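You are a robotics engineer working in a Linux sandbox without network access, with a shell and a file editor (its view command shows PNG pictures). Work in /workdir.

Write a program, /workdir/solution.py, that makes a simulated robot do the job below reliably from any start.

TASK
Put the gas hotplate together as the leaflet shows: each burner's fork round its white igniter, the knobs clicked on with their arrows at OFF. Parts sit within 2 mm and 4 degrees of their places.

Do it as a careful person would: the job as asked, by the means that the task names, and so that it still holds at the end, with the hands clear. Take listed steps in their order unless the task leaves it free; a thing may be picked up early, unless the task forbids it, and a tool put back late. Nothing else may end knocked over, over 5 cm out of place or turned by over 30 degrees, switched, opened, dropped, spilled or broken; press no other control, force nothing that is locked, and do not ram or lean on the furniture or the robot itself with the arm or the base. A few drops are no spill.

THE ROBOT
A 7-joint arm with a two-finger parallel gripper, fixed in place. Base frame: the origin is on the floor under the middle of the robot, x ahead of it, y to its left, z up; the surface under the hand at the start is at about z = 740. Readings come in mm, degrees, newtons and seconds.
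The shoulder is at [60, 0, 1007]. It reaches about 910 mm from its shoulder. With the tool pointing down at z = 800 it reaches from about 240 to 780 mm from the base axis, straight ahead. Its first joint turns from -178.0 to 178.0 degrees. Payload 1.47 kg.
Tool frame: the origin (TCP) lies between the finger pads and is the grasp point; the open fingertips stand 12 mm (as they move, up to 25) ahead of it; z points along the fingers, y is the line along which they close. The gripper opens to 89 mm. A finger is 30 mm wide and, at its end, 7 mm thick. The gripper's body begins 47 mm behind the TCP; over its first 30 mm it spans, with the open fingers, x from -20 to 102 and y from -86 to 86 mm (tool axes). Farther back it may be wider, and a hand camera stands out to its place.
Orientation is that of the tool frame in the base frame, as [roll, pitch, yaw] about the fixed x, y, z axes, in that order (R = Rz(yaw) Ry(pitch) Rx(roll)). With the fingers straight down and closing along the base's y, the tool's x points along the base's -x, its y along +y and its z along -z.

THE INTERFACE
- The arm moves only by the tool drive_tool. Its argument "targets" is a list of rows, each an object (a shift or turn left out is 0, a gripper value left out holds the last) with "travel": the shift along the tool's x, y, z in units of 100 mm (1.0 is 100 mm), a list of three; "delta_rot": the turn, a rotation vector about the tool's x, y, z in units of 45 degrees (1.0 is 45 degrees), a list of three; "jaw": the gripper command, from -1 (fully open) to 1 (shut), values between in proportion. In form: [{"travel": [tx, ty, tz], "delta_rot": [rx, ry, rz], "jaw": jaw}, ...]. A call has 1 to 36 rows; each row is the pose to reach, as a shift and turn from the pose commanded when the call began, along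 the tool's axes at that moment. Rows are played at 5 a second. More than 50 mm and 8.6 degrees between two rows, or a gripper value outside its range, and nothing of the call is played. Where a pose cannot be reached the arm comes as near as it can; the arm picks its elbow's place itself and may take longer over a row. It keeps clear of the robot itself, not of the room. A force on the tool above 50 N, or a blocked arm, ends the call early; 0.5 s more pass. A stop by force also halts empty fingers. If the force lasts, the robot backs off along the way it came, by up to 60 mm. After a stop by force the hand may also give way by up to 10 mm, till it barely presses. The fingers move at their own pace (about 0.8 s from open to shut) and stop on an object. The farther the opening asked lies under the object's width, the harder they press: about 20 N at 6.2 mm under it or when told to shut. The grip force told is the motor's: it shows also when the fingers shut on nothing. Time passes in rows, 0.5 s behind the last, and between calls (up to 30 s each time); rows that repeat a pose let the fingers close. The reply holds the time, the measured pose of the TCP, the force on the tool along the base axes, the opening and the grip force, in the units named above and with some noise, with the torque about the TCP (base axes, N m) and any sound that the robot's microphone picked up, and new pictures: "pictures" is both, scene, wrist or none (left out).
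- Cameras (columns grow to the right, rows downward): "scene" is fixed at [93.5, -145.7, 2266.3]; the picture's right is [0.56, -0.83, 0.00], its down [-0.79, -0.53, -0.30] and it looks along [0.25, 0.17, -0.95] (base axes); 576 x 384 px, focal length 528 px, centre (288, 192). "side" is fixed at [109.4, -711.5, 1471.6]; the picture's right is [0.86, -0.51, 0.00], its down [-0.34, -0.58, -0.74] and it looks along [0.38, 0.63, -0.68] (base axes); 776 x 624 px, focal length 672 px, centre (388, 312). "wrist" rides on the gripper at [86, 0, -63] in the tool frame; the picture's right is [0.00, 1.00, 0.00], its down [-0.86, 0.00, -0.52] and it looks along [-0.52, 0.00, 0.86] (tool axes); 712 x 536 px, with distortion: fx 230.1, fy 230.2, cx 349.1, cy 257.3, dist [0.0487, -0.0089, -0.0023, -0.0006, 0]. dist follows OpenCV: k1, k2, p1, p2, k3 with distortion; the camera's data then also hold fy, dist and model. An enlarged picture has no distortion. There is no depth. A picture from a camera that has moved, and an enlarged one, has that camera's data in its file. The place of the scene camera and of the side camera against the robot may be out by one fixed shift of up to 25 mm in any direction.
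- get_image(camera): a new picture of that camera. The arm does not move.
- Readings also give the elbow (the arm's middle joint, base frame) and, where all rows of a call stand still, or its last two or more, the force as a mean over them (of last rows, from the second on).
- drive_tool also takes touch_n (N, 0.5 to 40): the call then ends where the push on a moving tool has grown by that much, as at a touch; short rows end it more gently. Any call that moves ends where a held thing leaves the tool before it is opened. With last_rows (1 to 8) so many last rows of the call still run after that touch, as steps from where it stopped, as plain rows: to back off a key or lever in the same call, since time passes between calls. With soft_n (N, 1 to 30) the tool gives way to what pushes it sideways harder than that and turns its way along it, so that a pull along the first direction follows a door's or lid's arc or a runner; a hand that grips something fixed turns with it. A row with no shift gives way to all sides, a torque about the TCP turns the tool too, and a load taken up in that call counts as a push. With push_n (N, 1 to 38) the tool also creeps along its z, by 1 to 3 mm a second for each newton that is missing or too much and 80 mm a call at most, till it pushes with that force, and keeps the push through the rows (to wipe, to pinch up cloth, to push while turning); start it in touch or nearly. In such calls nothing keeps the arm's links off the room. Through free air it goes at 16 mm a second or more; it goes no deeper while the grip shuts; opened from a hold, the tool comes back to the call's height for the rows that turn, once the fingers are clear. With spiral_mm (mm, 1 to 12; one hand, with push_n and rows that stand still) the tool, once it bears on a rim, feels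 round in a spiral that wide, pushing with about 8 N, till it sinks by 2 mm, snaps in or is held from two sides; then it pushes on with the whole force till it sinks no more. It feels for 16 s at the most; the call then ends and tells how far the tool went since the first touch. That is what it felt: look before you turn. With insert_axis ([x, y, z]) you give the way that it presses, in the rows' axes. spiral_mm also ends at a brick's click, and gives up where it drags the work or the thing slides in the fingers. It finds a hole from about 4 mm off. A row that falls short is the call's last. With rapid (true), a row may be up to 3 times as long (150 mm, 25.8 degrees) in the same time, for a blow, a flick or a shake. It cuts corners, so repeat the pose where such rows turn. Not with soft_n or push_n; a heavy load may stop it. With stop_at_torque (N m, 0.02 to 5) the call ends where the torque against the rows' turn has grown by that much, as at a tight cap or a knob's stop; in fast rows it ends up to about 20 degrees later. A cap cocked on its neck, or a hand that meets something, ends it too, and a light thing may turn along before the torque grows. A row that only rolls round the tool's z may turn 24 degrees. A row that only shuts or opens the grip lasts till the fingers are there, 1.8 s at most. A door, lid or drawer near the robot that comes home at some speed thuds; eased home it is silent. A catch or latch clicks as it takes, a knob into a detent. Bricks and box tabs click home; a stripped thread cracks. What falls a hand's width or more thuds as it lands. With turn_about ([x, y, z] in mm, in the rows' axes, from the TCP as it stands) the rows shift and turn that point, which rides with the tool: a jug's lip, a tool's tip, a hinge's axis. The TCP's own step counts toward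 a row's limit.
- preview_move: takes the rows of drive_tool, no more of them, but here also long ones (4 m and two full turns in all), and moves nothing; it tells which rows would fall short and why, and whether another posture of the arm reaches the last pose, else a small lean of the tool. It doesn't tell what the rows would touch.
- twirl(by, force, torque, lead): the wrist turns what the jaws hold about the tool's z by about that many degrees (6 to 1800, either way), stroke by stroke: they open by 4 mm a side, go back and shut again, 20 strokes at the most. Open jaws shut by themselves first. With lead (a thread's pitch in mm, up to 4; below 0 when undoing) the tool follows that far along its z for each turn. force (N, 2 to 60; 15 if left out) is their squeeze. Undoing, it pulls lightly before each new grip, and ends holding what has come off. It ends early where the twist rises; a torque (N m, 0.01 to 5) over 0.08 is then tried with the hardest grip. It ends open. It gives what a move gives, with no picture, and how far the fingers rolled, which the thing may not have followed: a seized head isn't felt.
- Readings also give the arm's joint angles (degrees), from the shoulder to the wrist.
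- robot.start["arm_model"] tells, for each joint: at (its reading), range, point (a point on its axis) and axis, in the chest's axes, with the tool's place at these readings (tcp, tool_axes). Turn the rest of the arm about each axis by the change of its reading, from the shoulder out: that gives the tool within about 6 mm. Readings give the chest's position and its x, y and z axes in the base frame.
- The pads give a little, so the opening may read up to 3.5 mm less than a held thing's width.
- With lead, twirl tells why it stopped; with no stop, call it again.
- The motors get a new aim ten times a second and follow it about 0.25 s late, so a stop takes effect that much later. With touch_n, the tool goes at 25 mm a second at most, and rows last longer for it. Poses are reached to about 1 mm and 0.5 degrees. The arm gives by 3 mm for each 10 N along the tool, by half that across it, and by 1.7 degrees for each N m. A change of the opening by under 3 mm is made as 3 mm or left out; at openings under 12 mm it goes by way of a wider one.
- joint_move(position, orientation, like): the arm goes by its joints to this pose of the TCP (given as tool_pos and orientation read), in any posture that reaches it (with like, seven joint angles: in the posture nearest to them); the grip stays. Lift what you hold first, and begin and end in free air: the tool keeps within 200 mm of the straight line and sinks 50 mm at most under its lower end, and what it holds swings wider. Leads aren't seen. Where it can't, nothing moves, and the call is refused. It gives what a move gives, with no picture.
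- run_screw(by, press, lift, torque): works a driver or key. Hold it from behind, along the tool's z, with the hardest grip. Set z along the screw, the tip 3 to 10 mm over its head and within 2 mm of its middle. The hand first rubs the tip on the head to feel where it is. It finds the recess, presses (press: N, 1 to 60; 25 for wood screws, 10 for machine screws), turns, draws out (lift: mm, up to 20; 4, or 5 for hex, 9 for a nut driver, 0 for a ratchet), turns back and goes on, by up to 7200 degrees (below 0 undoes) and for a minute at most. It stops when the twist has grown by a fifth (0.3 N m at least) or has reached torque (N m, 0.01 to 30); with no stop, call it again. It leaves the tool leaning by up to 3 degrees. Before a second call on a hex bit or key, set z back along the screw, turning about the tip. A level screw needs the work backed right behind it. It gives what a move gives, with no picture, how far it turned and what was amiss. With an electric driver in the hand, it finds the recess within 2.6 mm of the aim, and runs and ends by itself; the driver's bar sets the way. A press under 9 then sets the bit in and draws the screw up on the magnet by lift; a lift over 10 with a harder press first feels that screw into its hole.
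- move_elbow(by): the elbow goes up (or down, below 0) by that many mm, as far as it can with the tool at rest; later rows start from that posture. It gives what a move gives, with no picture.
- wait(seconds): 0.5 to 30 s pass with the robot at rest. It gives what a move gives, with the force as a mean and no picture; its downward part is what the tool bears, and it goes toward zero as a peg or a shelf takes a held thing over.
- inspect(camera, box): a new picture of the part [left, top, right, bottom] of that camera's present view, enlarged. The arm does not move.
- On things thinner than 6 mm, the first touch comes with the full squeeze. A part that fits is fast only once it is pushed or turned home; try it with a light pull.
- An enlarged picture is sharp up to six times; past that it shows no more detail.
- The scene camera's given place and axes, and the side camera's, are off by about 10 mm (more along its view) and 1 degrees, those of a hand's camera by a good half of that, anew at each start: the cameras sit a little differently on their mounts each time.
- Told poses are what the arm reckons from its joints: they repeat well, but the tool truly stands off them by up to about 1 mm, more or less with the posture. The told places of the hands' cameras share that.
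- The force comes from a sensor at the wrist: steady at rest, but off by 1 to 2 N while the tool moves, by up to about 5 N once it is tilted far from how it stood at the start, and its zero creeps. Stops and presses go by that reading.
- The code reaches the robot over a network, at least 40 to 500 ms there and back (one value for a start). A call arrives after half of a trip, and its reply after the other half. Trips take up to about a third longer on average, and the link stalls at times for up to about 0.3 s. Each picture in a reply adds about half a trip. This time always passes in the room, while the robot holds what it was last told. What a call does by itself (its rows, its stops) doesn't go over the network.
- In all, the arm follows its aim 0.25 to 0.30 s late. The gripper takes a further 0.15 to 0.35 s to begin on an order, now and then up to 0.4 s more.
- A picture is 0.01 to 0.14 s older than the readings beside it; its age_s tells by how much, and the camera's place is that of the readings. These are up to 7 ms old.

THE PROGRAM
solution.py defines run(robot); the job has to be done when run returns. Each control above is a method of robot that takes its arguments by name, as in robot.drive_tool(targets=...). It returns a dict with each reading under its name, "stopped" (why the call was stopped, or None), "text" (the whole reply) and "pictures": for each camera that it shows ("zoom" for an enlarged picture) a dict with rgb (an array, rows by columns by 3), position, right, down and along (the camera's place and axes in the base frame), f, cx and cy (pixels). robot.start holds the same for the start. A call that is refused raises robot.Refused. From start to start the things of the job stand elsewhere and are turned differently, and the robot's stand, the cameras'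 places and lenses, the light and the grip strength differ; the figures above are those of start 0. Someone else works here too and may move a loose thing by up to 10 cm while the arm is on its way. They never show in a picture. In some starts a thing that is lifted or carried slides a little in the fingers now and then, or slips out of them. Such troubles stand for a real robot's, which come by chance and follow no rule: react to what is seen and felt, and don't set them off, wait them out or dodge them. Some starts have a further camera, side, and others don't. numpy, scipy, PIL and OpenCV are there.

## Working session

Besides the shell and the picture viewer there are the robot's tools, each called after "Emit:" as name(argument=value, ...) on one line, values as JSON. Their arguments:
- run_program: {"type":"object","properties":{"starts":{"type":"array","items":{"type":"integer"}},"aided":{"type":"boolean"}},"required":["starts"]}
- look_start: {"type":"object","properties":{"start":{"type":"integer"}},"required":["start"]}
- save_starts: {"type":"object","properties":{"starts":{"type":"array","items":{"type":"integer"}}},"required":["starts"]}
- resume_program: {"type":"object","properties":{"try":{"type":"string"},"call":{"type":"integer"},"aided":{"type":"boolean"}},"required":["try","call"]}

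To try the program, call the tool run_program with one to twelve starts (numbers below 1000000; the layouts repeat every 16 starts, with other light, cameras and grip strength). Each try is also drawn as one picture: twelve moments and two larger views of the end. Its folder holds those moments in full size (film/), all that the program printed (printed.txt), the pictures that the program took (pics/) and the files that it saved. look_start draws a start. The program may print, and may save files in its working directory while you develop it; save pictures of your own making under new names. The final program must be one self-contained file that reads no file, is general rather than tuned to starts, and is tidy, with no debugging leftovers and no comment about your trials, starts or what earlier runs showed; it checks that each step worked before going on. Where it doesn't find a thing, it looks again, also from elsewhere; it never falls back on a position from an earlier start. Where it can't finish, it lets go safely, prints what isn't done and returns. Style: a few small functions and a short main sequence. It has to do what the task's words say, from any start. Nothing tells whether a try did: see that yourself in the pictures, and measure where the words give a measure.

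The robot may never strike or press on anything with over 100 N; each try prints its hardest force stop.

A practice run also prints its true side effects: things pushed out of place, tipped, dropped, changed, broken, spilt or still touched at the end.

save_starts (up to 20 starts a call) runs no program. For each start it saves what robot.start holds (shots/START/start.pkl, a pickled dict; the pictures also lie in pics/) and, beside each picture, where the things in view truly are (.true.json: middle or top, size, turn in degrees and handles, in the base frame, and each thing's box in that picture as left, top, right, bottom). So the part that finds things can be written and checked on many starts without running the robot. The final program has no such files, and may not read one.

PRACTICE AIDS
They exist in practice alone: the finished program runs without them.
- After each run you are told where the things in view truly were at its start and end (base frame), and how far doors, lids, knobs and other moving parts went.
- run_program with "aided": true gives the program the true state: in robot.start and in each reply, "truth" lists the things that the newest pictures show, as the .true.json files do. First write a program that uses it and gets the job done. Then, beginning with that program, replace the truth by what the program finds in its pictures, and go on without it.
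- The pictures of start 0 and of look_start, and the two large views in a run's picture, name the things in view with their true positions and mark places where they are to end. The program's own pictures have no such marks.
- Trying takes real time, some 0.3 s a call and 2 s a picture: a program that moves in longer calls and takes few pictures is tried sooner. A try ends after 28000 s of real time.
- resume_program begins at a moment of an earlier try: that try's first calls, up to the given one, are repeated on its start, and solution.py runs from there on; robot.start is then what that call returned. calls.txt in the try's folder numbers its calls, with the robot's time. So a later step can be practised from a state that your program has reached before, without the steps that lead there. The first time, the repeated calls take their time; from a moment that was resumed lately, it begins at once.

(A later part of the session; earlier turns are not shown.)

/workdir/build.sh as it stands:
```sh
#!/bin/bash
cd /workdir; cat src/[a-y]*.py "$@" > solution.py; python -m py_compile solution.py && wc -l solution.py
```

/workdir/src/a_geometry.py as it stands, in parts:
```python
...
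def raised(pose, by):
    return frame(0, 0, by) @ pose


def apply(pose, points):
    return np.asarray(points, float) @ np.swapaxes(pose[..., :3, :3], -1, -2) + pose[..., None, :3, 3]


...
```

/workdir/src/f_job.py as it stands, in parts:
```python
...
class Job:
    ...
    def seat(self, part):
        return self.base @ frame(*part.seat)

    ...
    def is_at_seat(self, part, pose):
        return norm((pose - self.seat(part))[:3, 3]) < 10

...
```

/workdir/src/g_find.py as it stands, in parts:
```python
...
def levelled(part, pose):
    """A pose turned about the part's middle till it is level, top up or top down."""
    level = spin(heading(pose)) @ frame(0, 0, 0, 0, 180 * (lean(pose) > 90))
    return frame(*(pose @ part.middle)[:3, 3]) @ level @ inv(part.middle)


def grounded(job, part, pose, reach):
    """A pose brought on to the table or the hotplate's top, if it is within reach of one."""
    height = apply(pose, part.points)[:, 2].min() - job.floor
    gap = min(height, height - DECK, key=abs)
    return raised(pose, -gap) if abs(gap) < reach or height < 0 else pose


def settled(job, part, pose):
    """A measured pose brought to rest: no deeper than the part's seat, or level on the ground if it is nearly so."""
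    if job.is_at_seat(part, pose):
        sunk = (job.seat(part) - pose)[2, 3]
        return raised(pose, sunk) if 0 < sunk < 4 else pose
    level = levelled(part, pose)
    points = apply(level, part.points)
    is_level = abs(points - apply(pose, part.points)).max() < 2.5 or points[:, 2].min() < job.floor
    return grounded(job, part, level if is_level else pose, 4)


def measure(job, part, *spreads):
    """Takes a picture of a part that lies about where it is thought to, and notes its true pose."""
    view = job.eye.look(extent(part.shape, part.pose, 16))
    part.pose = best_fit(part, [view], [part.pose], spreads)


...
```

```bash
cd /workdir; grep -n -i "small drip" runs/041_start297/log.txt | cut -c1-220 | head -60; cat rec.sh; cat dbg/log.py
```

```text
34:== small drip ring
40:!! pick_up the fingers met something on their way to the small drip ring
61:  REVIEW open: ['small drip ring']
462:  fit review small drip ring #294 q0.56 s2 d[-0.1  0.6  0.4  2.4  0.6  0. ] ERR [ 0.6 -0.2  0.5] tilt 1/0 [472.7 -55.2 800.5]
612:  fit review small drip ring #392 q0.53 s2 d[ 0.  -0.2 -0.   0.4  0.2  0. ] ERR [ 0.7 -0.4  0.5] tilt 1/0 [472.8 -55.4 800.5]
#!/bin/bash
for d in runs/$1*; do echo "--- $d"; grep -E "^==|DROP|REFOUND|!!|SKIP|seated|TURN|ASIDE|REVIEW|Trace|Error" $d/log.txt | grep -v "on purpose" | grep -v 'REVIEW open: \[\]' | sed -E -e 's/ +/ /g' -e 's/REFOUND (#[0-9]+) \[ ?([0-9-]+)[^ ]* ([0-9-]+)[^ ]* ([0-9]+)[^]]*\] ERR/F\1(\2,\3,\4)/' -e 's/DROP at \[[^]]*\]/D/' -e 's/ASIDE \[[^]]*\]/A/' -e 's/TURN grip tool lean/T/' -e 's/ seated True.*/ OK/' -e 's/ seated False/ BAD/' -e 's/the arm did not get to its goal: //' -e 's/; the commanded.*//' -e 's/SKIPPED.*/SKIP/' -e 's/the (large|small|inner|black|red) [a-z]+( (ring|body|crown|disc|cap|knob))? //' -e 's/stopped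 in row/@/' -e 's/: the held thing left the tool/ slip/' -e 's/ yaw [0-9.-]+//' -e "s/REVIEW open: /R/" -e "s/'//g" | tr -d '\n' | sed 's/==/\n/g' | grep -vE "^ [a-z ]+ OK$" | cut -c1-${2:-600}; done


import pickle, traceback
np.set_printoptions(precision=1,suppress=True,linewidth=200)
_N=[0]; _G=globals(); _L=[]; _T=[]; _J=[None]; _ctx=['']
def _say(*a): _T.append(' '.join(str(x) for x in a))
def _wrap(name,after=None,tag=True):
    if name not in _G: return
    f=_G[name]
    def g(*a,**k):
        old=_ctx[0]
        if tag: _ctx[0]=name
        try: r=f(*a,**k)
        except Trouble as t:
            if not hasattr(t,'said'): t.said=1; _say('!!',name,t)
            raise
        finally: _ctx[0]=old
        if after: after(r,*a,**k)
        return r
    _G[name]=g
_look=Eye.look
class _Spy:
    def __init__(s,r): s.r=r; s.last={}
    def __getattr__(s,k): return getattr(s.r,k)
    def inspect(s,**k):
        s.last=s.r.inspect(**k); return s.last
def _true(pose,name):
    t=[t for t in _L[_N[0]]['truth'] or [] if t['name']==name]
    if not t: return None,None
    h={'drip':7,'large burner body':15.6,'small burner body':14.5,'crown':10.5,'flame ring':8.5,'disc':7,'cap':7,'grate':33.8,'knob':13.6}
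    c=apply(pose,[(0,-6.05*('body' in name),[v for k,v in h.items() if k in name][0])])[0]
    return min(t,key=lambda t:norm(c-t['centre'])),c
def _truth(pose,name):
    t,c=_true(pose,name); tilt=np.degrees(np.arccos(np.clip(pose[2,2],-1,1)))
    if not t: return 'tilt %.0f'%tilt
    return 'ERR %s tilt %.0f/%s'%(c-t['centre'],tilt,t.get('tilt'))+(' yaw %.1f'%wrap(heading(pose)-t['yaw'],90) if any(k in name for k in('body','knob','grate')) else '')
def look(self,points=None):
    v=_look(self,points); v.n=len(_L); j=_J[0]
    _L.append(dict(tag=_ctx[0],jpg=cv2.imencode('.png',v.rgb.astype(np.uint8))[1],focal=v.focal,centre=v.centre,tool=v.tool,width=v.width,told=self.told_mount,mount=self.mount,fits=[],truth=self.robot.last.get('truth'),time=self.robot.last.get('time'),
       base=j.base if j else None,part=_J[1] if len(_J)>1 else None,table_colour=v.table_colour,parts=[(p.pose,p.done,p.lost) for p in j.parts] if j else None,index=_J[2] if j else None,held=j.held if j else None))
    return v
Eye.look=look
_fit=fit
def fit(shape,views,pose,spread,pivot=np.eye(4)):
    r=_fit(shape,views,pose,spread,pivot); _N[0]=views[-1].n; _L[views[-1].n]['fits'].append(dict(views=len(views),prior=pose,pose=r[0],q=r[1],spread=spread,pivot=pivot,n=len(shape))); return r
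def _best(pose,name):
    f=min(_L[_N[0]]['fits'],key=lambda f:norm(f['pose']-pose)); _L[_N[0]]['chosen']=f
    return '#%d q%.2f s%g d%s'%(_N[0],f['q'],max(f['spread'][:5]),values_of(inv(f['prior']@f['pivot'])@f['pose']@f['pivot']))+' '+_truth(pose,name)
_play=Arm.play
def play(self,poses,opening=None,**o):
    ok=_play(self,poses,opening,**o); r=self.reply
    extra={k:v for k,v in r.items() if k not in('stopped','text','time','tool_pos','orientation','ft_force','torque','width','gripper_force','joint angles','elbow','chest position','chest axes','pictures','truth')}
    extra={k:v for k,v in extra.items() if not k.startswith(('joints allow','mean','stopped in','stops so'))}
    st=(r['stopped'] or '').replace('stopped in row','@').replace(': the force on the tool changed by as much as was asked',' TOUCH').split('; the commanded')[0]
    _say('   .',_ctx[0],len(poses),{k:v for k,v in o.items() if k!='insert_axis'} or '',opening,'ok' if ok else 'NO',r['tool_pos'],'e',self.pose[:3,3]-poses[-1][:3,3],'F',r['ft_force'],'w',r['width'],'G',r['gripper_force'],'J',np.round(r['joint angles']).astype(int),st,extra or '','t',r['time'])
    return ok
Arm.play=play
_re=Arm.raise_elbow
def _re2(self):
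    e=self.reply['elbow']; _re(self); _say('  elbow',e,self.reply['elbow'],np.round(self.reply['joint angles']),self.reply['stopped'],self.pose[:3,3]-self.aim[:3,3])
Arm.raise_elbow=_re2
_wrap('best_fit',lambda r,p,*a,**k:_say('  fit',_ctx[0],p.name if _ctx[0]=='review' else '',_best(r,p.name),r[:3,3]),False)
_wrap('plan',lambda r,j,p,s,*a,**k:_ctx[0]=='put_on' and _say('  plan tilt %.0f roll %.0f -> %.0f cost %.0f'%(180-lean(r[0]),wrist_roll(s@r[0]),wrist_roll(r[1]@r[0]),r[2]),k or ''),False)
_wrap('handy_place',lambda r,j,p:_say('  handy',r[:2,3]-p.pose[:2,3],'%.0f'%wrap(heading(r)-heading(p.pose))))
_wrap('carry_to',lambda r,j,p,*a:_say('  down',values_of(inv(p)@j.arm.pose@j.held)))
_wrap('put_on',lambda r,j,p:_say('  seated',is_seated(j,p),values_of(inv(j.nearest_seat(p))@p.pose)))
_wrap('untwist',lambda r,j:_say('  untwist',np.round(j.arm.reply['joint angles']),j.arm.reply['stopped']))
_wrap('identify',lambda r,j,p,*a:_say('  cand #%d'%(len(_L)-1),r[0][:3,3],'r %.2f'%r[1],_truth(r[0],p.name)))
_wrap('find_again',lambda r,j,p:_say('  REFOUND #%d'%(len(_L)-1),p.pose[:3,3],_truth(p.pose,p.name)))
_wrap('measure_hotplate',lambda r,j,*a:_say('base',values_of(j.base),values_of(inv(j.eye.told_mount)@j.eye.mount)))
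_wrap('check_hotplate',lambda r,j:_say('  hotplate',values_of(j.base),[('%.2f'%f['q'],values_of(inv(f['prior']@f['pivot'])@f['pose']@f['pivot'])[[0,1,5]]) for f in _L[-1]['fits']]))
_wrap('anchored',lambda r,j,v,p:_say('  anchor q%.2f'%_L[-1]['fits'][-1]['q'],values_of(inv(_L[-1]['fits'][-1]['prior']@_L[-1]['fits'][-1]['pivot'])@_L[-1]['fits'][-1]['pose']@_L[-1]['fits'][-1]['pivot'])[[0,1,2,5]]))
_wrap('review',lambda r,j:_say('  REVIEW open:',[p.name for p in j.parts[:max([k for k,p in enumerate(j.parts) if p.steps])+1] if not p.done]))
_wrap('turning_grip',lambda r,j,p:_say('  TURN grip tool lean %.0f roll %.0f'%(180-lean(p.pose@r),wrist_roll(p.pose@r))))
_wrap('free_place',lambda r,j:_say('  ASIDE',r[:3,3],'tool %.0f roll %.0f part lean %.0f drop %.0f'%(180-lean(r),wrist_roll(r),lean(r@j.held),apply(r@j.held,j.load.points)[:,2].min()-j.floor)))
_wrap('find_parts',lambda r,j,*a:_say('found',[None if p.pose is None else p.pose[:2,3].round().astype(int).tolist() for p in j.parts]))
for _n in('travel','pick_up','let_go','press_home','look_over_table','make_handy','measure','measure_turn','measure_load','swing_level','put_down','lift_clear','set_aside'): _wrap(_n)
_advance=advance
def advance(j,p,b):
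    if _J[2:]!=[j.parts.index(p)]: _say('==',p.name)
    _J[:]=[j,p.name,j.parts.index(p)]; return _advance(j,p,b)
_run=run
def run(robot):
    try: _run(_Spy(robot))
    except Exception: print(traceback.format_exc()); _say(traceback.format_exc())
    pickle.dump(_L,open('log.pkl','wb')); open('log.txt','w').write('\n'.join(_T)+'\n')
```

```bash
cd /workdir; sed -n 34,140p runs/041_start297/log.txt | grep -v "^   \." | cut -c1-200; ./rec.sh 041
```

```text
== small drip ring
  plan tilt 0 roll 3 -> -3 cost 0 {'lifted': True}
  fit measure  #19 q0.62 s3 d[ 0.   0.1 -0.2 -0.  -0.   0. ] ERR [ 0.   0.1 -0.3] tilt 0/0 [ 342.  -267.9  739.7]
!! pick_up the fingers met something on their way to the small drip ring
  untwist [-60. -12.   6. 113.   1.  79.  -1.] None
  hotplate [473.3 179.9 799.9  -0.   -0.1 -90. ] [('0.75', array([ 0.1, -0.1,  0.1])), ('0.75', array([ 0.1, -0.1,  0.1]))]
  cand #35 [ 314.9 -313.9  740. ] r 0.57 ERR [-0.1  0.1 -0. ] tilt 0/0
  REFOUND #35 [ 314.9 -313.9  739.9] ERR [-0.1  0.1 -0.1] tilt 0/0
  anchor q0.80 [ 0.1 -0.1 -0.2  0.1]
  fit review large drip ring #36 q0.59 s6 d[ 0.5 -1.9 -2.   1.9  1.7  0. ] ERR [-0.5 -2.5 -2.1] tilt 3/0 [473.6 177.8 797.9]
  anchor q0.85 [-0.1  0.1 -0.1  0.1]
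  anchor q0.85 [-0.2  0.1 -0.   0.1]
  fit review large drip ring #46 q0.51 s2 d[ 0.1 -0.2 -1.2  0.3  0.7  0. ] ERR [ 0.  -0.5 -1.3] tilt 1/0 [474.1 179.6 798.7]
  REVIEW open: ['small drip ring']
  untwist [ 20. -12.   6. 113.   1.  79.  -1.] None
  plan tilt 0 roll 1 -> -1 cost 0 {'lifted': True}
  fit measure  #51 q0.63 s3 d[ 0.2 -0.7  0.4 -0.  -0.  -0. ] ERR [ 0.6 -0.   0.3] tilt 0/0 [ 315.6 -314.   740.3]
  fit measure_load  #52 q0.78 s4 d[ 0.4  0.1 -0.4  0.9  0.2 -0. ] ERR [ 1.1 -0.   0.6] tilt 1/1 [ 316.2 -314.   784.6]
  fit measure_load  #53 q0.84 s4 d[-0.2 -0.1 -0.6  0.4  0.1  0. ] ERR [0.2 0.2 0.3] tilt 0/0 [472.3 -54.7 853.3]
  down [-0.1 -0.6  1.4 -0.   0.1 -0. ]
  anchor q0.81 [ 0.   0.  -0.3  0.1]
  fit put_on  #54 q0.56 s2 d[-0.9 -0.1 -0.4 -1.9  2.5 -0. ] ERR [ 0.2  0.3 -0.3] tilt 3/0 [473.5 -56.  799.7]
  anchor q0.83 [ 0.3  0.1 -0.3  0.1]
  anchor q0.86 [ 0.  -0.2 -0.3  0.1]
  fit put_on  #64 q0.49 s2 d[-0.5 -0.  -1.5 -2.9  1.1 -0. ] ERR [ 0.   0.5 -1.4] tilt 3/0 [473.4 -55.6 798.6]
  seated False [-0.5 -0.  -0.  -2.9  1.1 -0. ]
  plan tilt 0 roll 7 -> -14 cost 1 {'lifted': True}
  fit measure  #69 q0.49 s3 d[-0.7 -0.2  0.1  0.  -0.  -0. ] ERR [ 0.3 -0.2  0.3] tilt 3/0 [473.7 -56.3 800.3]
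  fit measure_load  #70 q0.77 s6 d[ 0.2 -0.4  3.2 -2.2 -0.6  0. ] ERR [ 0.1 -0.4  0.7] tilt 4/3 [474.3 -56.7 839.7]
  fit measure_load  #71 q0.76 s4 d[ 0.1  0.1  0.  -0.1 -0.   0. ] ERR [-0.6 -0.  -0.2] tilt 4/3 [474.7 -56.4 884.8]
  fit measure_load  #72 q0.71 s4 d[-0.1  0.1 -0.3 -0.2  0.2 -0. ] ERR [-0.9  0.2  0.7] tilt 1/0 [472.2 -54.8 853.7]
  down [-0.4 -0.5  0.4  0.   0.1  0. ]
  anchor q0.84 [ 0.1 -0.2 -0.3  0.1]
  fit put_on  #73 q0.53 s6 d[-0.1 -0.2 -1.2 -2.3  3.4  0. ] ERR [ 0.2  0.2 -1.1] tilt 4/0 [473.4 -55.3 798.9]
  anchor q0.80 [ 0.  -0.  -0.2  0.1]
  anchor q0.89 [-0.2 -0.1 -0.1  0.1]
  fit put_on  #83 q0.50 s2 d[ 0.1 -0.3 -1.3 -3.2  0.4  0. ] ERR [ 0.2  0.  -1.2] tilt 3/0 [473.6 -55.1 798.8]
  seated False [ 0.1 -0.3 -0.  -3.2  0.4 -0. ]
  plan tilt 0 roll 7 -> -14 cost 1 {'lifted': True}
  fit measure  #88 q0.47 s3 d[-0.8 -0.4  0.1  0.  -0.   0. ] ERR [ 0.5 -0.8  0.2] tilt 3/0 [473.9 -56.  800.3]
  fit measure_load  #89 q0.75 s4 d[-0.  -0.4  0.4 -0.8 -2.9 -0. ] ERR [-0.4  0.5 -0.1] tilt 1/1 [473.7 -55.7 844.9]
  fit measure_load  #90 q0.72 s4 d[ 0.   0.   0.2 -0.  -0.   0. ] ERR [-0.5  0.2  0.2] tilt 1/1 [473.5 -55.9 889.2]
  fit measure_load  #91 q0.72 s4 d[ 0.1  0.2 -0.6 -0.3  0.1  0. ] ERR [-0.2 -0.3  0.4] tilt 0/0 [472.8 -55.4 854.4]
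  down [ 0.1 -0.8  0.2 -0.2  0.1  0.1]
  anchor q0.81 [ 0.2 -0.3 -0.2  0.1]
  fit put_on  #92 q0.55 s2 d[ 0.2  0.1 -0.6 -3.1  1.4 -0. ] ERR [ 0.   0.4 -0.5] tilt 3/0 [473.3 -54.9 799.5]
  anchor q0.81 [ 0.2 -0.  -0.2  0.1]
  anchor q0.85 [-0.  -0.1 -0.3  0.1]
  fit put_on  #102 q0.51 s2 d[ 0.3  0.3 -1.1 -3.5  0.4  0. ] ERR [-0.2  0.6 -0.9] tilt 4/0 [473.2 -54.7 799.1]
  seated False [ 0.3  0.3  0.  -3.5  0.4 -0. ]
  plan tilt 0 roll 26 -> -24 cost 2 {'lifted': True}
--- runs/041_start289

 small burner disc OK R[inner burner disc]
--- runs/041_start290

 small burner body!! pick_up the fingers did not close on body F#62(701,-231,740) [-1.1 -0.3 -0.4] tilt 0/0 R[small burner body] OK
 inner flame crown BAD [ 1.3 -0. 0.4 -0. -0.2 0. ] OK
--- runs/041_start293

 small burner disc OK R[inner burner disc]
--- runs/041_start294

 large flame ring!! pick_up the fingers did not close on ring F#72(739,46,740) [ 0.2 -0.4 0.5] tilt 0/0 R[large flame ring] OK
--- runs/041_start295

 inner flame crown!! travel @ 10 slip F#59(379,497,740) [1.1 0.1 1.2] tilt 0/0 R[inner flame crown]!! travel @ 11 slip F#96(423,327,740) [ 0.2 -0.7 1.2] tilt 0/0 R[inner flame crown] OK
 small burner disc OK R[inner burner disc]
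--- runs/041_start297

 small drip ring!! pick_up the fingers met something on their way to ring F#35(314,-313,739) [-0.1 0.1 -0.1] tilt 0/0 R[small drip ring] BAD [-0.5 -0. -0. -2.9 1.1 -0. ] BAD [ 0.1 -0.3 -0. -3.2 0.4 -0. ] BAD [ 0.3 0.3 0. -3.5 0.4 -0. ] BAD [ 0.2 0.3 0. -1.8 -2.6 0. ] BAD [ 0.1 -0.3 -0. -2.9 -1.7 0. ] BAD [-0.2 0.4 0. 1.2 -2.9 -0. ] BAD [-0.7 0.6 0. 1.9 -2.5 -0. ] BAD [-0.2 -0.6 -0. -0.5 -3.2 0. ] OK
--- runs/041_start300

 small drip ring!! pick_up the fingers met something on their way to ring F#35(344,-282,740) [0.1 0.6 0. ] tilt 0/0 R[small drip ring] OK
 small burner disc OK R[inner burner disc]
--- runs/041_start313

 small drip ring!! pick_up the fingers met something on their way to ring F#35(372,-276,740) [-0.8 -0.1 0.1] tilt 0/0 R[small drip ring] OK
 small burner disc OK R[large drip ring, inner burner disc]
 large drip ring BAD [ 2.1 0.8 -0. 0.6 1.1 0. ] OK
```

```bash
cd /workdir; grep -v "^   \." runs/041_start313/log.txt | grep -n -A32 "fit review large drip" | cut -c1-170 | sed -n 1,110p
```

```text
21:  fit review large drip ring #36 q0.59 s2 d[-0.1 -0.1  1.1 -1.4 -0.8  0. ] ERR [ 0.2 -0.1  1.2] tilt 1/0 [474.2 179.9 801.2]
22-  REVIEW open: ['small drip ring']
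23-  untwist [ 30. -12.  -6. 113.  -1.  79.   1.] None
24-  plan tilt 0 roll 5 -> -3 cost 0 {'lifted': True}
25-  fit measure  #41 q0.64 s3 d[ 0.4  0.2 -0.1 -0.  -0.  -0. ] ERR [-0.5 -0.5  0. ] tilt 0/0 [ 372.5 -276.5  740. ]
26-  fit measure_load  #42 q0.75 s4 d[ 1.8 -0.2 -0.7 -1.1  0.4  0.1] ERR [ 0.2 -1.   0.1] tilt 1/1 [ 373.1 -278.2  784.1]
27-  fit measure_load  #43 q0.81 s6 d[ 0.   0.2 -0.2 -0.3 -0.1  0. ] ERR [ 0.8 -0.4  0.3] tilt 0/0 [472.8 -55.4 855.3]
28-  down [ 0.4 -0.3  0.7  0.  -0.3  0.1]
29-  anchor q0.88 [ 0.3 -0.3  0.   0. ]
30-  fit put_on  #44 q0.57 s2 d[-0.3  0.3 -0.8 -1.  -1.8  0. ] ERR [ 0.5 -0.3 -0.8] tilt 2/0 [473.6 -54.5 799.2]
31-  seated True [-0.3  0.3 -0.  -1.  -1.8  0. ]
32-== large burner body
33-  fit measure_turn  #49 q0.97 s4 d[ 0.6  0.3  0.9 -0.   0.   8.5] ERR [ 1.  -0.8  0.6] tilt 0/0 yaw -0.5 [722.6 276.  741. ]
34-  plan tilt 12 roll 12 -> -63 cost 11 {'lifted': True}
35-  fit measure  #50 q1.00 s3 d[-0.5 -0.2 -0.2  0.  -0.  -0.8] ERR [ 0.4 -0.9  0.4] tilt 0/0 yaw -1.3 [722.1 275.9 740.8]
36-  fit measure_load  #51 q0.90 s4 d[ 0.3  0.2 -0.3  0.1 -0.  -0.1] ERR [ 0.5 -0.   0.3] tilt 0/0 yaw -0.9 [473.5 180.1 841.7]
37-  down [-0.1  0.1  1.2 -0.2  0.3  0.1]
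38-  anchor q0.83 [-0.1 -0.  -0.4  0. ]
39-  fit put_on  #52 q0.90 s2 d[ 0.1  0.4  1.7 -0.2 -0.1  1.4] ERR [ 0.  -0.3  0.9] tilt 0/0 yaw 0.4 [474.  179.9 807.3]
40-  seated True [ 0.1  0.4  1.7 -0.2 -0.1  1.4]
41-== small burner body
42-  fit measure_turn  #57 q0.96 s4 d[  0.6   1.1   0.4  -0.   -0.  -22.9] ERR [0.7 0.  0. ] tilt 0/0 yaw 0.1 [ 743.2 -230.9  740.5]
43-  plan tilt 12 roll -6 -> 107 cost 15 {'lifted': True}
44-  fit measure  #58 q0.87 s3 d[ 0.1 -0.1  0.1 -0.   0.  -0.2] ERR [0.7 0.2 0.1] tilt 0/0 yaw -0.2 [ 743.2 -230.8  740.6]
45-  fit measure_load  #59 q0.79 s4 d[-0.3  0.1 -0.1  0.1 -0.1 -0. ] ERR [ 0.1 -0.7  0.9] tilt 0/0 yaw 0.9 [473.2 -55.8 841.4]
46-  down [ 0.1  0.6  0.9 -0.  -0.3 -0.1]
47-  anchor q0.86 [ 0.2  0.1 -0.3 -0. ]
48-  fit put_on  #60 q0.89 s2 d[-0.6  0.   1.3  0.2  0.  -1. ] ERR [ 0.5 -0.3  0.3] tilt 0/0 yaw -0.0 [473.6 -54.4 806.8]
49-  seated True [-0.6  0.   1.3  0.2  0.  -1. ]
50-== inner flame crown
51-  plan tilt 12 roll 3 -> -4 cost 9 {'lifted': True}
52-  fit measure  #65 q0.74 s3 d[ 1.1 -0.3  0.   0.  -0.  -0. ] ERR [ 1.1 -0.3  0.6] tilt 0/0 [441.1 591.7 740.1]
53-  fit measure_load  #66 q0.71 s4 d[-0.3  0.   0.1 -0.2  0.6 -0. ] ERR [ 0.5 -0.4  0.7] tilt 1/0 [471.6 179.6 853.2]
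--
102:  fit review large drip ring #109 q0.52 s2 d[ 0.2  0.2 -0.9  1.5  0.6 -0. ] ERR [ 0.4 -0.2  0.3] tilt 2/0 [474.5 180.  800.3]
103-  anchor q0.85 [ 0.2  0.2 -0.2  0. ]
104-  anchor q0.80 [-0.2 -0.  -0.4  0.1]
105:  fit review large drip ring #119 q0.36 s2 d[ 0.6  0.1 -1.5  0.6 -0.2 -0. ] ERR [ 0.7 -0.4 -0.4] tilt 1/0 [474.8 179.7 799.6]
106-  anchor q0.80 [ 0.1  0.1 -0.3  0. ]
107-  fit review inner burner disc #124 q0.94 s2 d[ 0.9 -0.5 -0.4 -0.   0.1  0. ] ERR [0.3 0.1 0.2] tilt 0/0 [474.3 179.1 840.2]
108-  anchor q0.82 [-0.2  0.2 -0.3 -0. ]
109-  anchor q0.83 [-0.3 -0.1 -0.4  0.1]
110-  fit review inner burner disc #134 q0.94 s2 d[ 1.  -0.4 -0.2  0.2 -0.1 -0. ] ERR [0.4 0.  0.4] tilt 0/0 [474.4 179.  840.4]
111-  anchor q0.81 [ 0.1  0.2 -0.2  0. ]
112-  fit review black ring cap #139 q0.81 s2 d[-0.1  0.  -0.2  0.   0.  -0. ] ERR [ 0.3 -0.5  0.4] tilt 1/0 [473.4 180.6 836.4]
113-  anchor q0.87 [ 0.4 -0.  -0.4  0. ]
114-  fit review small drip ring #144 q0.58 s2 d[-0.3  0.1  0.7  1.4  1.5 -0. ] ERR [ 0.4 -0.2  0.7] tilt 0/0 [473.4 -54.2 800.7]
115-  anchor q0.85 [ 0.2 -0.2 -0.3  0. ]
116-  fit review small burner disc #149 q0.89 s2 d[-0.   0.  -0.6 -0.1  0.   0. ] ERR [-0.1  0.3 -0.1] tilt 0/0 [473.9 -54.7 835.9]
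117-  REVIEW open: ['large drip ring', 'inner burner disc']
118-== large drip ring
119-  plan tilt 12 roll -13 -> -13 cost 31 {'lifted': False}
120-  fit measure  #154 q0.50 s3 d[-0.1 -0.7 -0.2 -0.  -0.  -0. ] ERR [ 0.3 -0.9 -0.1] tilt 1/0 [474.4 179.1 799.9]
121-  anchor q0.83 [ 0.  -0.2 -0.3 -0. ]
122-  fit put_on  #155 q0.51 s2 d[0.9 0.6 0.2 1.8 0.1 0. ] ERR [ 0.6 -0.1  0.2] tilt 2/0 [474.7 180.1 800.2]
123-  anchor q0.87 [-0.   0.2 -0.2  0. ]
124-  anchor q0.82 [-0.2 -0.1 -0.5  0.1]
125-  fit put_on  #165 q0.38 s2 d[ 2.1  0.8 -0.9  0.6  1.1  0. ] ERR [ 1.9 -0.4 -0.8] tilt 1/0 [475.9 179.7 799.2]
126-  seated False [ 2.1  0.8 -0.   0.6  1.1  0. ]
127-  plan tilt 0 roll 53 -> 53 cost 11 {'lifted': False}
128-  fit measure  #170 q0.40 s3 d[-1.1 -0.5 -0.1  0.  -0.  -0. ] ERR [ 0.8 -0.3 -0.1] tilt 1/0 [474.7 179.8 799.9]
129-  anchor q0.80 [ 0.2 -0.  -0.3 -0. ]
130-  fit put_on  #171 q0.50 s2 d[-1.   0.4  0.2  1.9 -0.  -0. ] ERR [0.9 0.6 0.3] tilt 2/0 [473.  180.8 800.3]
131-  anchor q0.86 [-0.1  0.1 -0.3  0. ]
132-  anchor q0.82 [-0.1  0.2 -0.3  0.1]
133-  fit put_on  #181 q0.38 s2 d[-0.5 -0.  -0.4  0.3 -1.2  0. ] ERR [ 1.   0.3 -0.3] tilt 1/0 [473.2 180.2 799.7]
134-  seated True [-0.5 -0.   0.   0.3 -1.2 -0. ]
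135-== inner burner disc
136-  plan tilt 20 roll -23 -> -24 cost 31 {'lifted': False}
137-  fit measure  #186 q0.90 s3 d[ 0.1  0.4 -0.3  0.  -0.   0. ] ERR [0.8 0.2 0.3] tilt 0/0 [474.8 179.2 840.3]
--
142:  fit review large drip ring #192 q0.50 s2 d[-0.3  0.4  0.4  1.6  1.1  0. ] ERR [1.  0.5 0.5] tilt 2/0 [473.1 180.7 800.5]
143-  anchor q0.85 [ 0.   0.2 -0.2  0. ]
144-  anchor q0.80 [-0.3 -0.1 -0.2  0.1]
145:  fit review large drip ring #202 q0.50 s2 d[-0.4  0.   0.7 -0.4  1.1  0. ] ERR [0.8 0.5 0.8] tilt 0/0 [472.8 180.4 800.8]
146-  anchor q0.83 [-0.   0.1 -0.4  0. ]
147-  fit review inner burner disc #207 q0.92 s2 d[-0.  -0.  -0.5 -0.2 -0.  -0. ] ERR [ 0.2 -0.5  0.1] tilt 0/0 [473.2 179.5 840.1]
148-  anchor q0.79 [-0.   0.  -0.4  0. ]
149-  fit review black ring cap #212 q0.80 s2 d[ 0.1 -0.1 -0.   0.1  0.   0. ] ERR [ 0.4 -0.5  0.6] tilt 1/0 [473.5 180.5 836.6]
150-  anchor q0.84 [ 0.4 -0.2 -0.   0. ]
151-  fit review small drip ring #217 q0.59 s2 d[ 0.   0.   0.   0.1  0.  -0. ] ERR [ 0.4 -0.2  0.8] tilt 1/0 [473.5 -54.2 800.8]
152-  anchor q0.82 [ 0.2 -0.1 -0.1  0. ]
153-  fit review small burner disc #222 q0.88 s2 d[ 0.  -0.  -0.6 -0.  -0.1  0. ] ERR [-0.1  0.3 -0.1] tilt 0/0 [474.  -54.7 835.9]
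154-  REVIEW open: []
155-== large grate
156-  handy [-154.4  -41.8] 0
157-  fit measure  #227 q0.90 s3 d[-1.5  0.8  0.3 -0.   0.   1.8] ERR [ 1.  -0.3  0.2] tilt 0/0 yaw -0.2 [735.  474.7 740.4]
158-  fit measure  #228 q0.81 s4 d[ 3.  -0.9  0.2 -0.  -0.  -0.2] ERR [0.8 0.1 0.4] tilt 0/0 yaw -0.1 [582.7 437.1 740.6]
159-  plan tilt 12 roll 38 -> -22 cost 6 {'lifted': True}
160-  fit measure  #229 q0.76 s3 d[-0.3 -0.   0.1 -0.  -0.  -0.1] ERR [ 0.8 -0.1  0.5] tilt 0/0 yaw -0.2 [582.6 436.8 740.7]
161-  fit measure_load  #230 q0.77 s4 d[ -3.2   0.1   3.2  -0.  -10.1  -0. ] ERR [1.  0.3 0.6] tilt 12/12 yaw -0.2 [585.1 450.2 775.6]
162-  fit measure_load  #231 q0.70 s4 d[ -0.7   0.    1.1  -0.1 -18.7  -0. ] ERR [ 0.9 -0.3  0.4] tilt 15/15 yaw 0.1 [474.7 179.5 908.8]
163-  fit measure_load  #232 q0.74 s4 d[  1.3  -0.   -1.1   0.  -20.4  -0. ] ERR [ 0.5  0.4 -0.4] tilt 1/1 yaw -0.2 [474.2 180.5 801.8]
164-  down [ 0.2  0.1 -0.2  0.1 -0.6 -0.1]
165-  anchor q0.72 [-0.1 -0.1 -0.2  0. ]
166-  fit put_on  #233 q0.79 s2 d[-0.5  0.3  0.4  0.2 -0.1 -0.2] ERR [1.  0.2 0.3] tilt 0/0 yaw -0.2 [473.1 180.3 800.5]
167-  seated True [-0.5  0.3  0.4  0.2 -0.1 -0.2]
168-== small grate
169-  plan tilt 0 roll 31 -> 7 cost 1 {'lifted': True}
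170-  fit measure  #238 q0.81 s3 d[-1.7 -1.1  0.4 -0.  -0.  -1.3] ERR [ 0.4 -0.2  0.2] tilt 0/0 yaw -0.3 [ 542.4 -275.2  740.4]
171-  fit measure_load  #239 q0.83 s4 d[ -0.4   0.2   0.1  -0.2 -21.7   0.1] ERR [-0.3 -0.7 -0.4] tilt 1/0 yaw 0.4 [ 543.  -275.6  785.8]
172-  fit measure_load  #240 q0.76 s4 d[ 0.  0.  0. -0.  0.  0.] ERR [-0.  -0.9  0.2] tilt 1/0 yaw 0.1 [473.3 -54.8 910.4]
173-  down [ 0.4 -0.1  0.3 -0.1 -0.1  0.1]
174-  anchor q0.67 [ 0.2 -0.3 -0.1  0. ]
175-  fit put_on  #241 q0.83 s2 d[ 0.5  0.3  0.2  0.1 -0.2  0.1] ERR [0.9 0.3 0.1] tilt 0/0 yaw 0.1 [474.  -54.7 800.3]
176-  seated True [ 0.5  0.3  0.2  0.1 -0.2  0.1]
177-== red gas knob
--
211:  fit review large drip ring #285 q0.55 s2 d[-0.1  0.3 -0.1  0.2 -0.1  0. ] ERR [0.8 0.7 0.7] tilt 0/0 [472.8 180.7 800.7]
212-  anchor q0.64 [-0.1  0.1 -0.2  0. ]
```

```bash
cd /workdir; cat src/a_geometry.py src/c_arm.py
```

```text
"""Puts the gas hotplate together, in the order of its leaflet.

The hand camera is calibrated on the hotplate. Each part is then found by its colour, measured by
fitting its known edges, picked up, measured again in the fingers, lowered on to its seat by touch
and checked. Lengths are in mm, angles in degrees; poses are 4 x 4 matrices.
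"""
from contextlib import suppress
from dataclasses import dataclass
from functools import cached_property

import cv2
import numpy as np
from numpy.linalg import inv, norm
from scipy.spatial.transform import Rotation

UP = np.array([0.0, 0.0, 1.0])


class Trouble(Exception):
    """A step did not work out."""


# ---------------------------------------------------------------- poses

def frame(*values):
    """The pose for a shift and a rotation vector: x, y, z, rx, ry, rz (0 where left out)."""
    return frames(np.r_[values, np.zeros(6 - len(values))])


def frames(values):
    """The same as frame, for an array of such rows."""
    poses = np.zeros(values.shape[:-1] + (4, 4))
    poses[..., :3, :3] = Rotation.from_rotvec(values[..., 3:], degrees=True).as_matrix()
    poses[..., :3, 3] = values[..., :3]
    poses[..., 3, 3] = 1
    return poses


def values_of(pose):
    """The inverse of frames."""
    turn = Rotation.from_matrix(pose[..., :3, :3]).as_rotvec(degrees=True)
    return np.concatenate([pose[..., :3, 3], turn], axis=-1)


def spin(angle):
    return frame(0, 0, 0, 0, 0, angle)


def raised(pose, by):
    return frame(0, 0, by) @ pose


def apply(pose, points):
    return np.asarray(points, float) @ np.swapaxes(pose[..., :3, :3], -1, -2) + pose[..., None, :3, 3]


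def wrap(angle, period=360):
    return (angle + period / 2) % period - period / 2


def heading(pose):
    """The turn about the vertical, read from the pose's y axis."""
    return np.degrees(np.arctan2(-pose[..., 0, 1], pose[..., 1, 1]))


def lean(pose):
    """The angle by which the pose's z axis is tipped from upright."""
    return np.degrees(np.arccos(np.clip(pose[..., 2, 2], -1, 1)))


def unit(vectors):
    return vectors / norm(vectors, axis=-1, keepdims=True)


# ---------------------------------------------------------------- the arm

SHOULDER = np.array([60.0, 0.0, 1007.0])
WIDEST = 89


def tip_depth(width):
    """How far the fingertips stand ahead of the TCP: they swing on links of 55 mm."""
    return np.sqrt(55 ** 2 - (width / 2 - 8.9) ** 2) - 29.5


def hand_boxes(width):
    """The fingers and the gripper's body as boxes (least corner, greatest corner) in the tool frame."""
    gap, tip = width / 2, tip_depth(width)
    finger = np.array([[(-15, gap, tip - 39), (15, gap + 7, tip)],
                       [(-8, gap, tip - 39), (8, gap + 13, tip - 11)],
                       [(-17, gap, tip - 55), (17, gap + 28, tip - 36)],
                       [(-17, gap, -95), (17, min(gap + 65, 86), tip - 55)]])
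    return np.vstack([finger, np.sort(finger * (1, -1, 1), axis=1), [[(-20, -50, -170), (20, 50, -47)]]])


def hand_points(width):
    """Points all over the hand, with its camera and the wrist."""
    mounts = [[(68, -20, -95), (108, 20, -42)], [(-60, -17, -130), (-20, 17, -75)], [(-48, -48, -290), (48, 48, -130)]]
    grids = [np.meshgrid(*map(np.linspace, low, high, np.minimum((high - low) // 10 + 2, 5).astype(int)))
             for low, high in np.vstack([hand_boxes(width), mounts])]
    return np.vstack([np.reshape(grid, (3, -1)).T for grid in grids])


def bearing(pose):
    """The direction from the shoulder to a pose."""
    return np.degrees(np.arctan2(pose[..., 1, 3], pose[..., 0, 3] - SHOULDER[0]))


def wrist_roll(tool):
    """0 where the camera is on the hand's far side. The last joint cannot pass 180."""
    return wrap(heading(tool) + 180 - bearing(tool))


def hand_pose(point, roll=0, tilt=0):
    """The tool pointing down at a point, at this wrist roll, then tilted with its camera up."""
    at = frame(*point)
    return at @ spin(bearing(at) + roll) @ frame(0, 0, 0, 180) @ frame(0, 0, 0, 0, tilt)


def between(start, goal, step):
    """Poses from the start to a goal that is turned little against it."""
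    change = values_of(inv(start) @ goal)
    count = int(max(norm(change[:3]) / step, norm(change[3:]) / 7.5)) + 1
    return list(start @ frames(np.outer(np.arange(1, count + 1) / count, change)))


def wrist_of(tool):
    """Where the middle of the wrist is, counted from the shoulder."""
    along = tool[..., :3, 2]
    flange = tool[..., :3, 3] - 247 * along - SHOULDER
    return flange - 76 * unit(flange - along * np.sum(flange * along, axis=-1, keepdims=True))


def strain(tool):
    """What tool poses cost the arm: near full stretch, at the end of the roll, or with a straight wrist."""
    wrist, roll = wrist_of(tool), abs(wrist_roll(tool))
    reach = norm(wrist, axis=-1)
    droop = np.arccos(np.clip((reach ** 2 + 352 ** 2 - 298 ** 2) / (2 * 352 * reach), -1, 1))[..., None]
    forearm = unit(wrist) * np.cos(droop) - unit(UP - unit(wrist) * unit(wrist)[..., 2:]) * np.sin(droop)
    bend = np.degrees(np.arccos(np.clip(np.sum(forearm * tool[..., :3, 2], axis=-1), -1, 1)))
    far, too_far, near, rolled, straight, flat = np.maximum(
        [reach - 600, reach - 635, 200 - reach, roll - 125, 30 - bend, 135 - lean(tool) - 0.42 * roll], 0)
    return 0.5 * far + 20 * too_far + near + 0.05 * rolled ** 2 + 2 * straight + 5 * flat


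class Arm:
    """Drives the tool through poses given in the base frame."""

    def __init__(self, robot):
        self.robot, self.heard = robot, ""
        self.note(robot.start)
        self.aim = self.pose

    def command(self, control, **arguments):
        try:
            self.note(control(**arguments))
        except self.robot.Refused as refusal:
            raise Trouble(f"the robot refused a move: {refusal}") from refusal

    def note(self, reply):
        self.reply = reply
        self.heard += reply.get("heard", "")
        self.width = reply["width"]
        self.pose = frame(*reply["tool_pos"])
        self.pose[:3, :3] = Rotation.from_euler("xyz", reply["orientation"], degrees=True).as_matrix()

    def play(self, poses, opening=None, **options):
        """One call, one row a pose. Tells whether it ran to its end."""
        steps = values_of(inv(self.aim) @ np.array(poses))
        rows = [{"travel": (step[:3] / 100).tolist(), "delta_rot": (step[3:] / 45).tolist()} for step in steps]
        if opening is not None:
            rows = [dict(row, jaw=float(np.clip(1 - 2 * opening / WIDEST, -1, 1))) for row in rows]
        self.command(self.robot.drive_tool, targets=rows, **options)
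        complete = not self.reply["stopped"] and not any(key.startswith("out of reach") for key in self.reply)
        self.aim = poses[-1] @ frames(values_of(inv(poses[-1]) @ self.pose) / 4) if complete else self.pose
        return complete

    def path(self, goal, step):
        """Poses on the straight line to the goal, turning the way that the last joint allows."""
        start, joint = self.aim, self.reply["joint angles"][6]
        roll = wrap(wrist_roll(start) + joint) - joint
        turn = wrist_roll(goal) - roll + wrap(bearing(goal) - bearing(start))
        if abs(wrap(turn)) < 15:
            turn = wrap(turn)
        rest = values_of(inv(start) @ spin(-turn) @ goal)[3:]
        shift = goal[:3, 3] - start[:3, 3]
        count = int(max(norm(shift) / step, (abs(turn) + norm(rest)) / 7.5)) + 1
        poses = []
        for share in np.arange(1, count + 1) / count:
            poses.append(spin(share * turn) @ start @ frame(0, 0, 0, *share * rest))
            poses[-1][:3, 3] = start[:3, 3] + share * shift
        return poses

    def follow(self, poses, opening=None, **options):
        return all(self.play(poses[k:k + 36], opening, **options) for k in range(0, len(poses), 36))

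    def go(self, goal, opening=None, step=40, **options):
        return self.follow(between(self.aim, goal, step), opening, **options)

    def insist(self, complete):
        if not complete:
            raise Trouble(f"the arm did not get to its goal: {self.reply['stopped'] or 'out of reach'}")

    def touches(self, goal, **options):
        """Feels its way towards a goal. Tells whether it met something first."""
        complete = self.go(goal, **options)
        self.insist(complete or "asked" in (self.reply["stopped"] or ""))
        return not complete

    def is_twisted(self):
        """Whether the arm has drifted from its plain posture: elbow up, wrist bent down."""
        _, _, upper_arm, _, forearm, wrist, _ = self.reply["joint angles"]
        return max(abs(upper_arm), abs(forearm)) > 50 or wrist < 10

    def untwist(self, goal):
        orientation = Rotation.from_matrix(goal[:3, :3]).as_euler("xyz", degrees=True)
        self.command(self.robot.joint_move, position=goal[:3, 3].tolist(), orientation=orientation.tolist(),
                     like=[float(bearing(goal)), -20, 0, 115, 0, 85, 0])
        self.aim = self.pose

    def raise_elbow(self):
        with suppress(Trouble):
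            self.command(self.robot.move_elbow, by=150)

    def set_fingers(self, opening):
        self.play([self.aim] * 3, opening)
```

```bash
cd /workdir; python - <<'E'
p='src/g_find.py'
s=open(p).read()
old=s[s.index('def settled('):s.index('def measure(job')]
new='''def settled(job, part, pose):
    """A measured pose brought to rest: no deeper than the part's seat, or level on the ground if it is nearly so.

    A drip ring that stands no higher than its seat cannot be tilted."""
    level = levelled(part, pose)
    if job.is_at_seat(part, pose):
        sunk = (job.seat(part) - pose)[2, 3]
        pose = level if part.is_wide and not part.is_grate and sunk > -1 else pose
        return raised(pose, sunk) if 0 < sunk < 4 else pose
    points = apply(level, part.points)
    is_level = abs(points - apply(pose, part.points)).max() < 2.5 or points[:, 2].min() < job.floor
    return grounded(job, part, level if is_level else pose, 4)


'''
open(p,'w').write(s.replace(old,new))
E
./build.sh dbg/log.py; diff -r src src_v27; grep -n "settled(" src/*.py; df -h /workdir | tail -1
```

```text
1685 solution.py
diff -r src/f_job.py src_v27/f_job.py
89,90c89,90
<     """Goes up into free air, rolling the hand if a joint is at its end, and there back to the arm's plain posture."""
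<     arm, angle = job.arm, np.radians(bearing(job.arm.aim))
---
>     """Goes up into free air, and there back to the arm's plain posture."""
>     angle = np.radians(bearing(job.arm.aim))
92,98c92,93
<     for roll in (0, 50, -100):
<         with suppress(Trouble):
<             travel(job, frame(*rest - arm.aim[:3, 3]) @ arm.aim @ spin(roll))
<             break
<     if norm(arm.pose[:3, 3] - rest) > 115:
<         raise Trouble("the arm does not get up into free air")
<     arm.untwist(hand_pose(rest))
---
>     travel(job, frame(*rest - job.arm.aim[:3, 3]) @ job.arm.aim)
>     job.arm.untwist(hand_pose(rest))
diff -r src/g_find.py src_v27/g_find.py
110,113c110
<     """A measured pose brought to rest: no deeper than the part's seat, or level on the ground if it is nearly so.
< 
<     A drip ring that stands no higher than its seat cannot be tilted."""
<     level = levelled(part, pose)
---
>     """A measured pose brought to rest: no deeper than the part's seat, or level on the ground if it is nearly so."""
116d112
<         pose = level if part.is_wide and not part.is_grate and sunk > -1 else pose
117a114
>     level = levelled(part, pose)
diff -r src/h_handle.py src_v27/h_handle.py
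180c180
<     is_handy = plan(job, part, part.pose, job.seat(part))[2] < (20 if part.is_grate else 38)
---
>     is_handy = plan(job, part, part.pose, job.seat(part))[2] < (20 if part.is_grate else 50)
src/g_find.py:109:def settled(job, part, pose):
src/g_find.py:141:        part.pose = settled(job, part, best_fit(part, views, [guess], spreads, least=0.42))
src/g_find.py:145:    part.pose = settled(job, part, best_fit(part, views, [guess], spreads))
src/g_hunt.py:184:            part.pose, part.lost = settled(job, part, pose), False
/dev/vda        252G  5.2G   76G   7% /
```

Emit:
run_program(starts=[297,276,313], aided=true)

```text
start 297: the program ran to its end; ended at 849 s after 557 calls; force stops 0; side effects: none; picture: runs/042_start297/film.png
truly, at the start (base frame, mm): hotplate base middle [446.0, 70.0, 789.0], turned -90.0 degrees; large drip ring middle [352.0, 416.0, 747.0], turned -82.0 degrees; large burner body middle [720.0, 270.0, 756.0], turned -15.0 degrees; large flame ring middle [690.0, 126.0, 748.0], turned -82.0 degrees; black ring cap middle [709.0, -16.0, 747.0], turned -151.0 degrees; inner flame crown middle [440.0, 592.0, 750.0], turned -121.0 degrees; inner burner disc middle [341.0, 659.0, 747.0], turned -62.0 degrees; large grate middle [734.0, 474.0, 774.0], turned -98.0 degrees; small drip ring middle [342.0, -268.0, 747.0], turned -82.0 degrees; small burner body middle [746.0, -226.0, 755.0], turned 145.0 degrees; small flame ring middle [853.0, -227.0, 748.0], turned -143.0 degrees; small burner disc middle [691.0, -417.0, 747.0], turned -90.0 degrees; small grate middle [542.0, -275.0, 774.0], turned -87.0 degrees; red gas knob middle [385.0, -390.0, 754.0], turned -90.0 degrees; red gas knob middle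 [323.0, -495.0, 754.0], turned 162.0 degrees; red gas knob middle [420.0, -513.0, 754.0], turned 130.0 degrees
truly, at the end (base frame, mm): hotplate base middle [446.0, 70.0, 789.0], turned -90.0 degrees; large drip ring middle [474.0, 180.0, 807.0], turned -112.0 degrees; large burner body middle [467.0, 180.0, 822.0], turned -91.0 degrees; large flame ring middle [473.0, 179.0, 834.0], turned -71.0 degrees; black ring cap middle [473.0, 180.0, 843.0], turned -121.0 degrees; inner flame crown middle [474.0, 179.0, 836.0], turned -162.0 degrees; inner burner disc middle [473.0, 179.0, 847.0], turned -112.0 degrees; large grate middle [474.0, 180.0, 834.0], turned 180.0 degrees; small drip ring middle [473.0, -55.0, 807.0], turned -52.0 degrees; small burner body middle [467.0, -55.0, 821.0], turned -91.0 degrees; small flame ring middle [473.0, -55.0, 834.0], turned -131.0 degrees; small burner disc middle [473.0, -55.0, 843.0], turned -50.0 degrees; small grate middle [473.0, -55.0, 834.0], turned -90.0 degrees; red gas knob middle [322.0, 130.0, 817.0], turned -90.0 degrees; red gas knob middle [322.0, -55.0, 817.0], turned -90.0 degrees; red gas knob middle [322.0, 230.0, 817.0], turned -90.0 degrees
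The hotplate is put together.

start 276: the program ran to its end; ended at 848 s after 483 calls; force stops 0; side effects: none; picture: runs/042_start276/film.png
truly, at the start (base frame, mm): hotplate base middle [440.0, 85.0, 789.0], turned -91.0 degrees; large drip ring middle [378.0, 445.0, 747.0], turned -77.0 degrees; large burner body middle [695.0, 252.0, 756.0], turned -65.0 degrees; large flame ring middle [701.0, 114.0, 748.0], turned -87.0 degrees; black ring cap middle [720.0, -60.0, 747.0], turned 88.0 degrees; inner flame crown middle [422.0, 663.0, 750.0], turned 89.0 degrees; inner burner disc middle [393.0, 590.0, 747.0], turned -91.0 degrees; large grate middle [672.0, 486.0, 774.0], turned -133.0 degrees; small drip ring middle [364.0, -250.0, 747.0], turned -108.0 degrees; small burner body middle [722.0, -280.0, 755.0], turned -34.0 degrees; small flame ring middle [804.0, -185.0, 748.0], turned -61.0 degrees; small burner disc middle [710.0, -411.0, 747.0], turned -5.0 degrees; small grate middle [558.0, -265.0, 774.0], turned -97.0 degrees; red gas knob middle [350.0, -390.0, 754.0], turned -178.0 degrees; red gas knob middle [377.0, -516.0, 754.0], turned 49.0 degrees; red gas knob middle [456.0, -444.0, 754.0], turned -26.0 degrees
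truly, at the end (base frame, mm): hotplate base middle [440.0, 85.0, 789.0], turned -91.0 degrees; large drip ring middle [468.0, 193.0, 807.0], turned -97.0 degrees; large burner body middle [462.0, 195.0, 822.0], turned -89.0 degrees; large flame ring middle [468.0, 194.0, 834.0], turned -77.0 degrees; black ring cap middle [468.0, 194.0, 843.0], turned 118.0 degrees; inner flame crown middle [468.0, 194.0, 836.0], turned 80.0 degrees; inner burner disc middle [468.0, 194.0, 847.0], turned -119.0 degrees; large grate middle [468.0, 194.0, 834.0], turned 179.0 degrees; small drip ring middle [465.0, -41.0, 807.0], turned -70.0 degrees; small burner body middle [459.0, -40.0, 821.0], turned -91.0 degrees; small flame ring middle [465.0, -40.0, 834.0], turned -92.0 degrees; small burner disc middle [466.0, -40.0, 843.0], turned -15.0 degrees; small grate middle [465.0, -41.0, 834.0], turned -91.0 degrees; red gas knob middle [315.0, -39.0, 817.0], turned -91.0 degrees; red gas knob middle [317.0, 146.0, 817.0], turned -91.0 degrees; red gas knob middle [318.0, 246.0, 817.0], turned -90.0 degrees
The hotplate is put together.

start 313: the program ran to its end; ended at 2244 s after 1475 calls; force stops 0; side effects: none; picture: runs/042_start313/film.png
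truly, at the start (base frame, mm): hotplate base middle [445.0, 70.0, 789.0], turned -90.0 degrees; large drip ring middle [352.0, 416.0, 747.0], turned -82.0 degrees; large burner body middle [720.0, 271.0, 756.0], turned -15.0 degrees; large flame ring middle [690.0, 126.0, 748.0], turned -82.0 degrees; black ring cap middle [709.0, -16.0, 747.0], turned -151.0 degrees; inner flame crown middle [440.0, 592.0, 750.0], turned -121.0 degrees; inner burner disc middle [340.0, 660.0, 747.0], turned -62.0 degrees; large grate middle [734.0, 475.0, 774.0], turned -98.0 degrees; small drip ring middle [342.0, -268.0, 747.0], turned -82.0 degrees; small burner body middle [746.0, -226.0, 755.0], turned 145.0 degrees; small flame ring middle [853.0, -227.0, 748.0], turned -143.0 degrees; small burner disc middle [691.0, -417.0, 747.0], turned -90.0 degrees; small grate middle [542.0, -275.0, 774.0], turned -87.0 degrees; red gas knob middle [385.0, -390.0, 754.0], turned -90.0 degrees; red gas knob middle [323.0, -495.0, 754.0], turned 162.0 degrees; red gas knob middle [420.0, -513.0, 754.0], turned 130.0 degrees
truly, at the end (base frame, mm): hotplate base middle [445.0, 70.0, 789.0], turned -90.0 degrees; large drip ring middle [473.0, 180.0, 807.0], turned -111.0 degrees; large burner body middle [467.0, 180.0, 822.0], turned -89.0 degrees; large flame ring middle [473.0, 179.0, 834.0], turned -71.0 degrees; black ring cap middle [473.0, 180.0, 843.0], turned -122.0 degrees; inner flame crown middle [474.0, 179.0, 836.0], turned -162.0 degrees; inner burner disc middle [473.0, 180.0, 847.0], turned -113.0 degrees; large grate middle [473.0, 180.0, 834.0], turned -180.0 degrees; small drip ring middle [473.0, -54.0, 807.0], turned -51.0 degrees; small burner body middle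 [467.0, -55.0, 821.0], turned -92.0 degrees; small flame ring middle [473.0, -55.0, 834.0], turned -130.0 degrees; small burner disc middle [473.0, -54.0, 843.0], turned -50.0 degrees; small grate middle [472.0, -54.0, 834.0], turned -90.0 degrees; red gas knob middle [322.0, 230.0, 817.0], turned -90.0 degrees; red gas knob middle [323.0, -495.0, 754.0], turned 162.0 degrees; red gas knob middle [309.0, -334.0, 753.0], turned -83.0 degrees
Trying again: the arm did not get to its goal: stopped in row 16: the held thing left the tool; the commanded pose is now the measured one
Trying again: the arm did not get to its goal: stopped in row 12: the held thing left the tool; the commanded pose is now the measured one
Trying again: the red gas knob is not where it should be
Trying again: the fingers did not close on the red gas knob
Trying again: the red gas knob is not where it should be
Trying again: the red gas knob is not where it should be
Trying again: the fingers did not close on the red gas knob
Trying again: the red gas knob is not where it should be
Trying again: the fingers did not close on the red gas knob
Trying again: the fingers did not close on the red gas knob
Trying again: the red gas knob is not where it should be
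Trying again: the red gas knob is not where it should be
Trying again: the fingers did not close on the red gas knob
Stopped: the red gas knob could not be put on. Not in place: red gas knob, red gas knob
```

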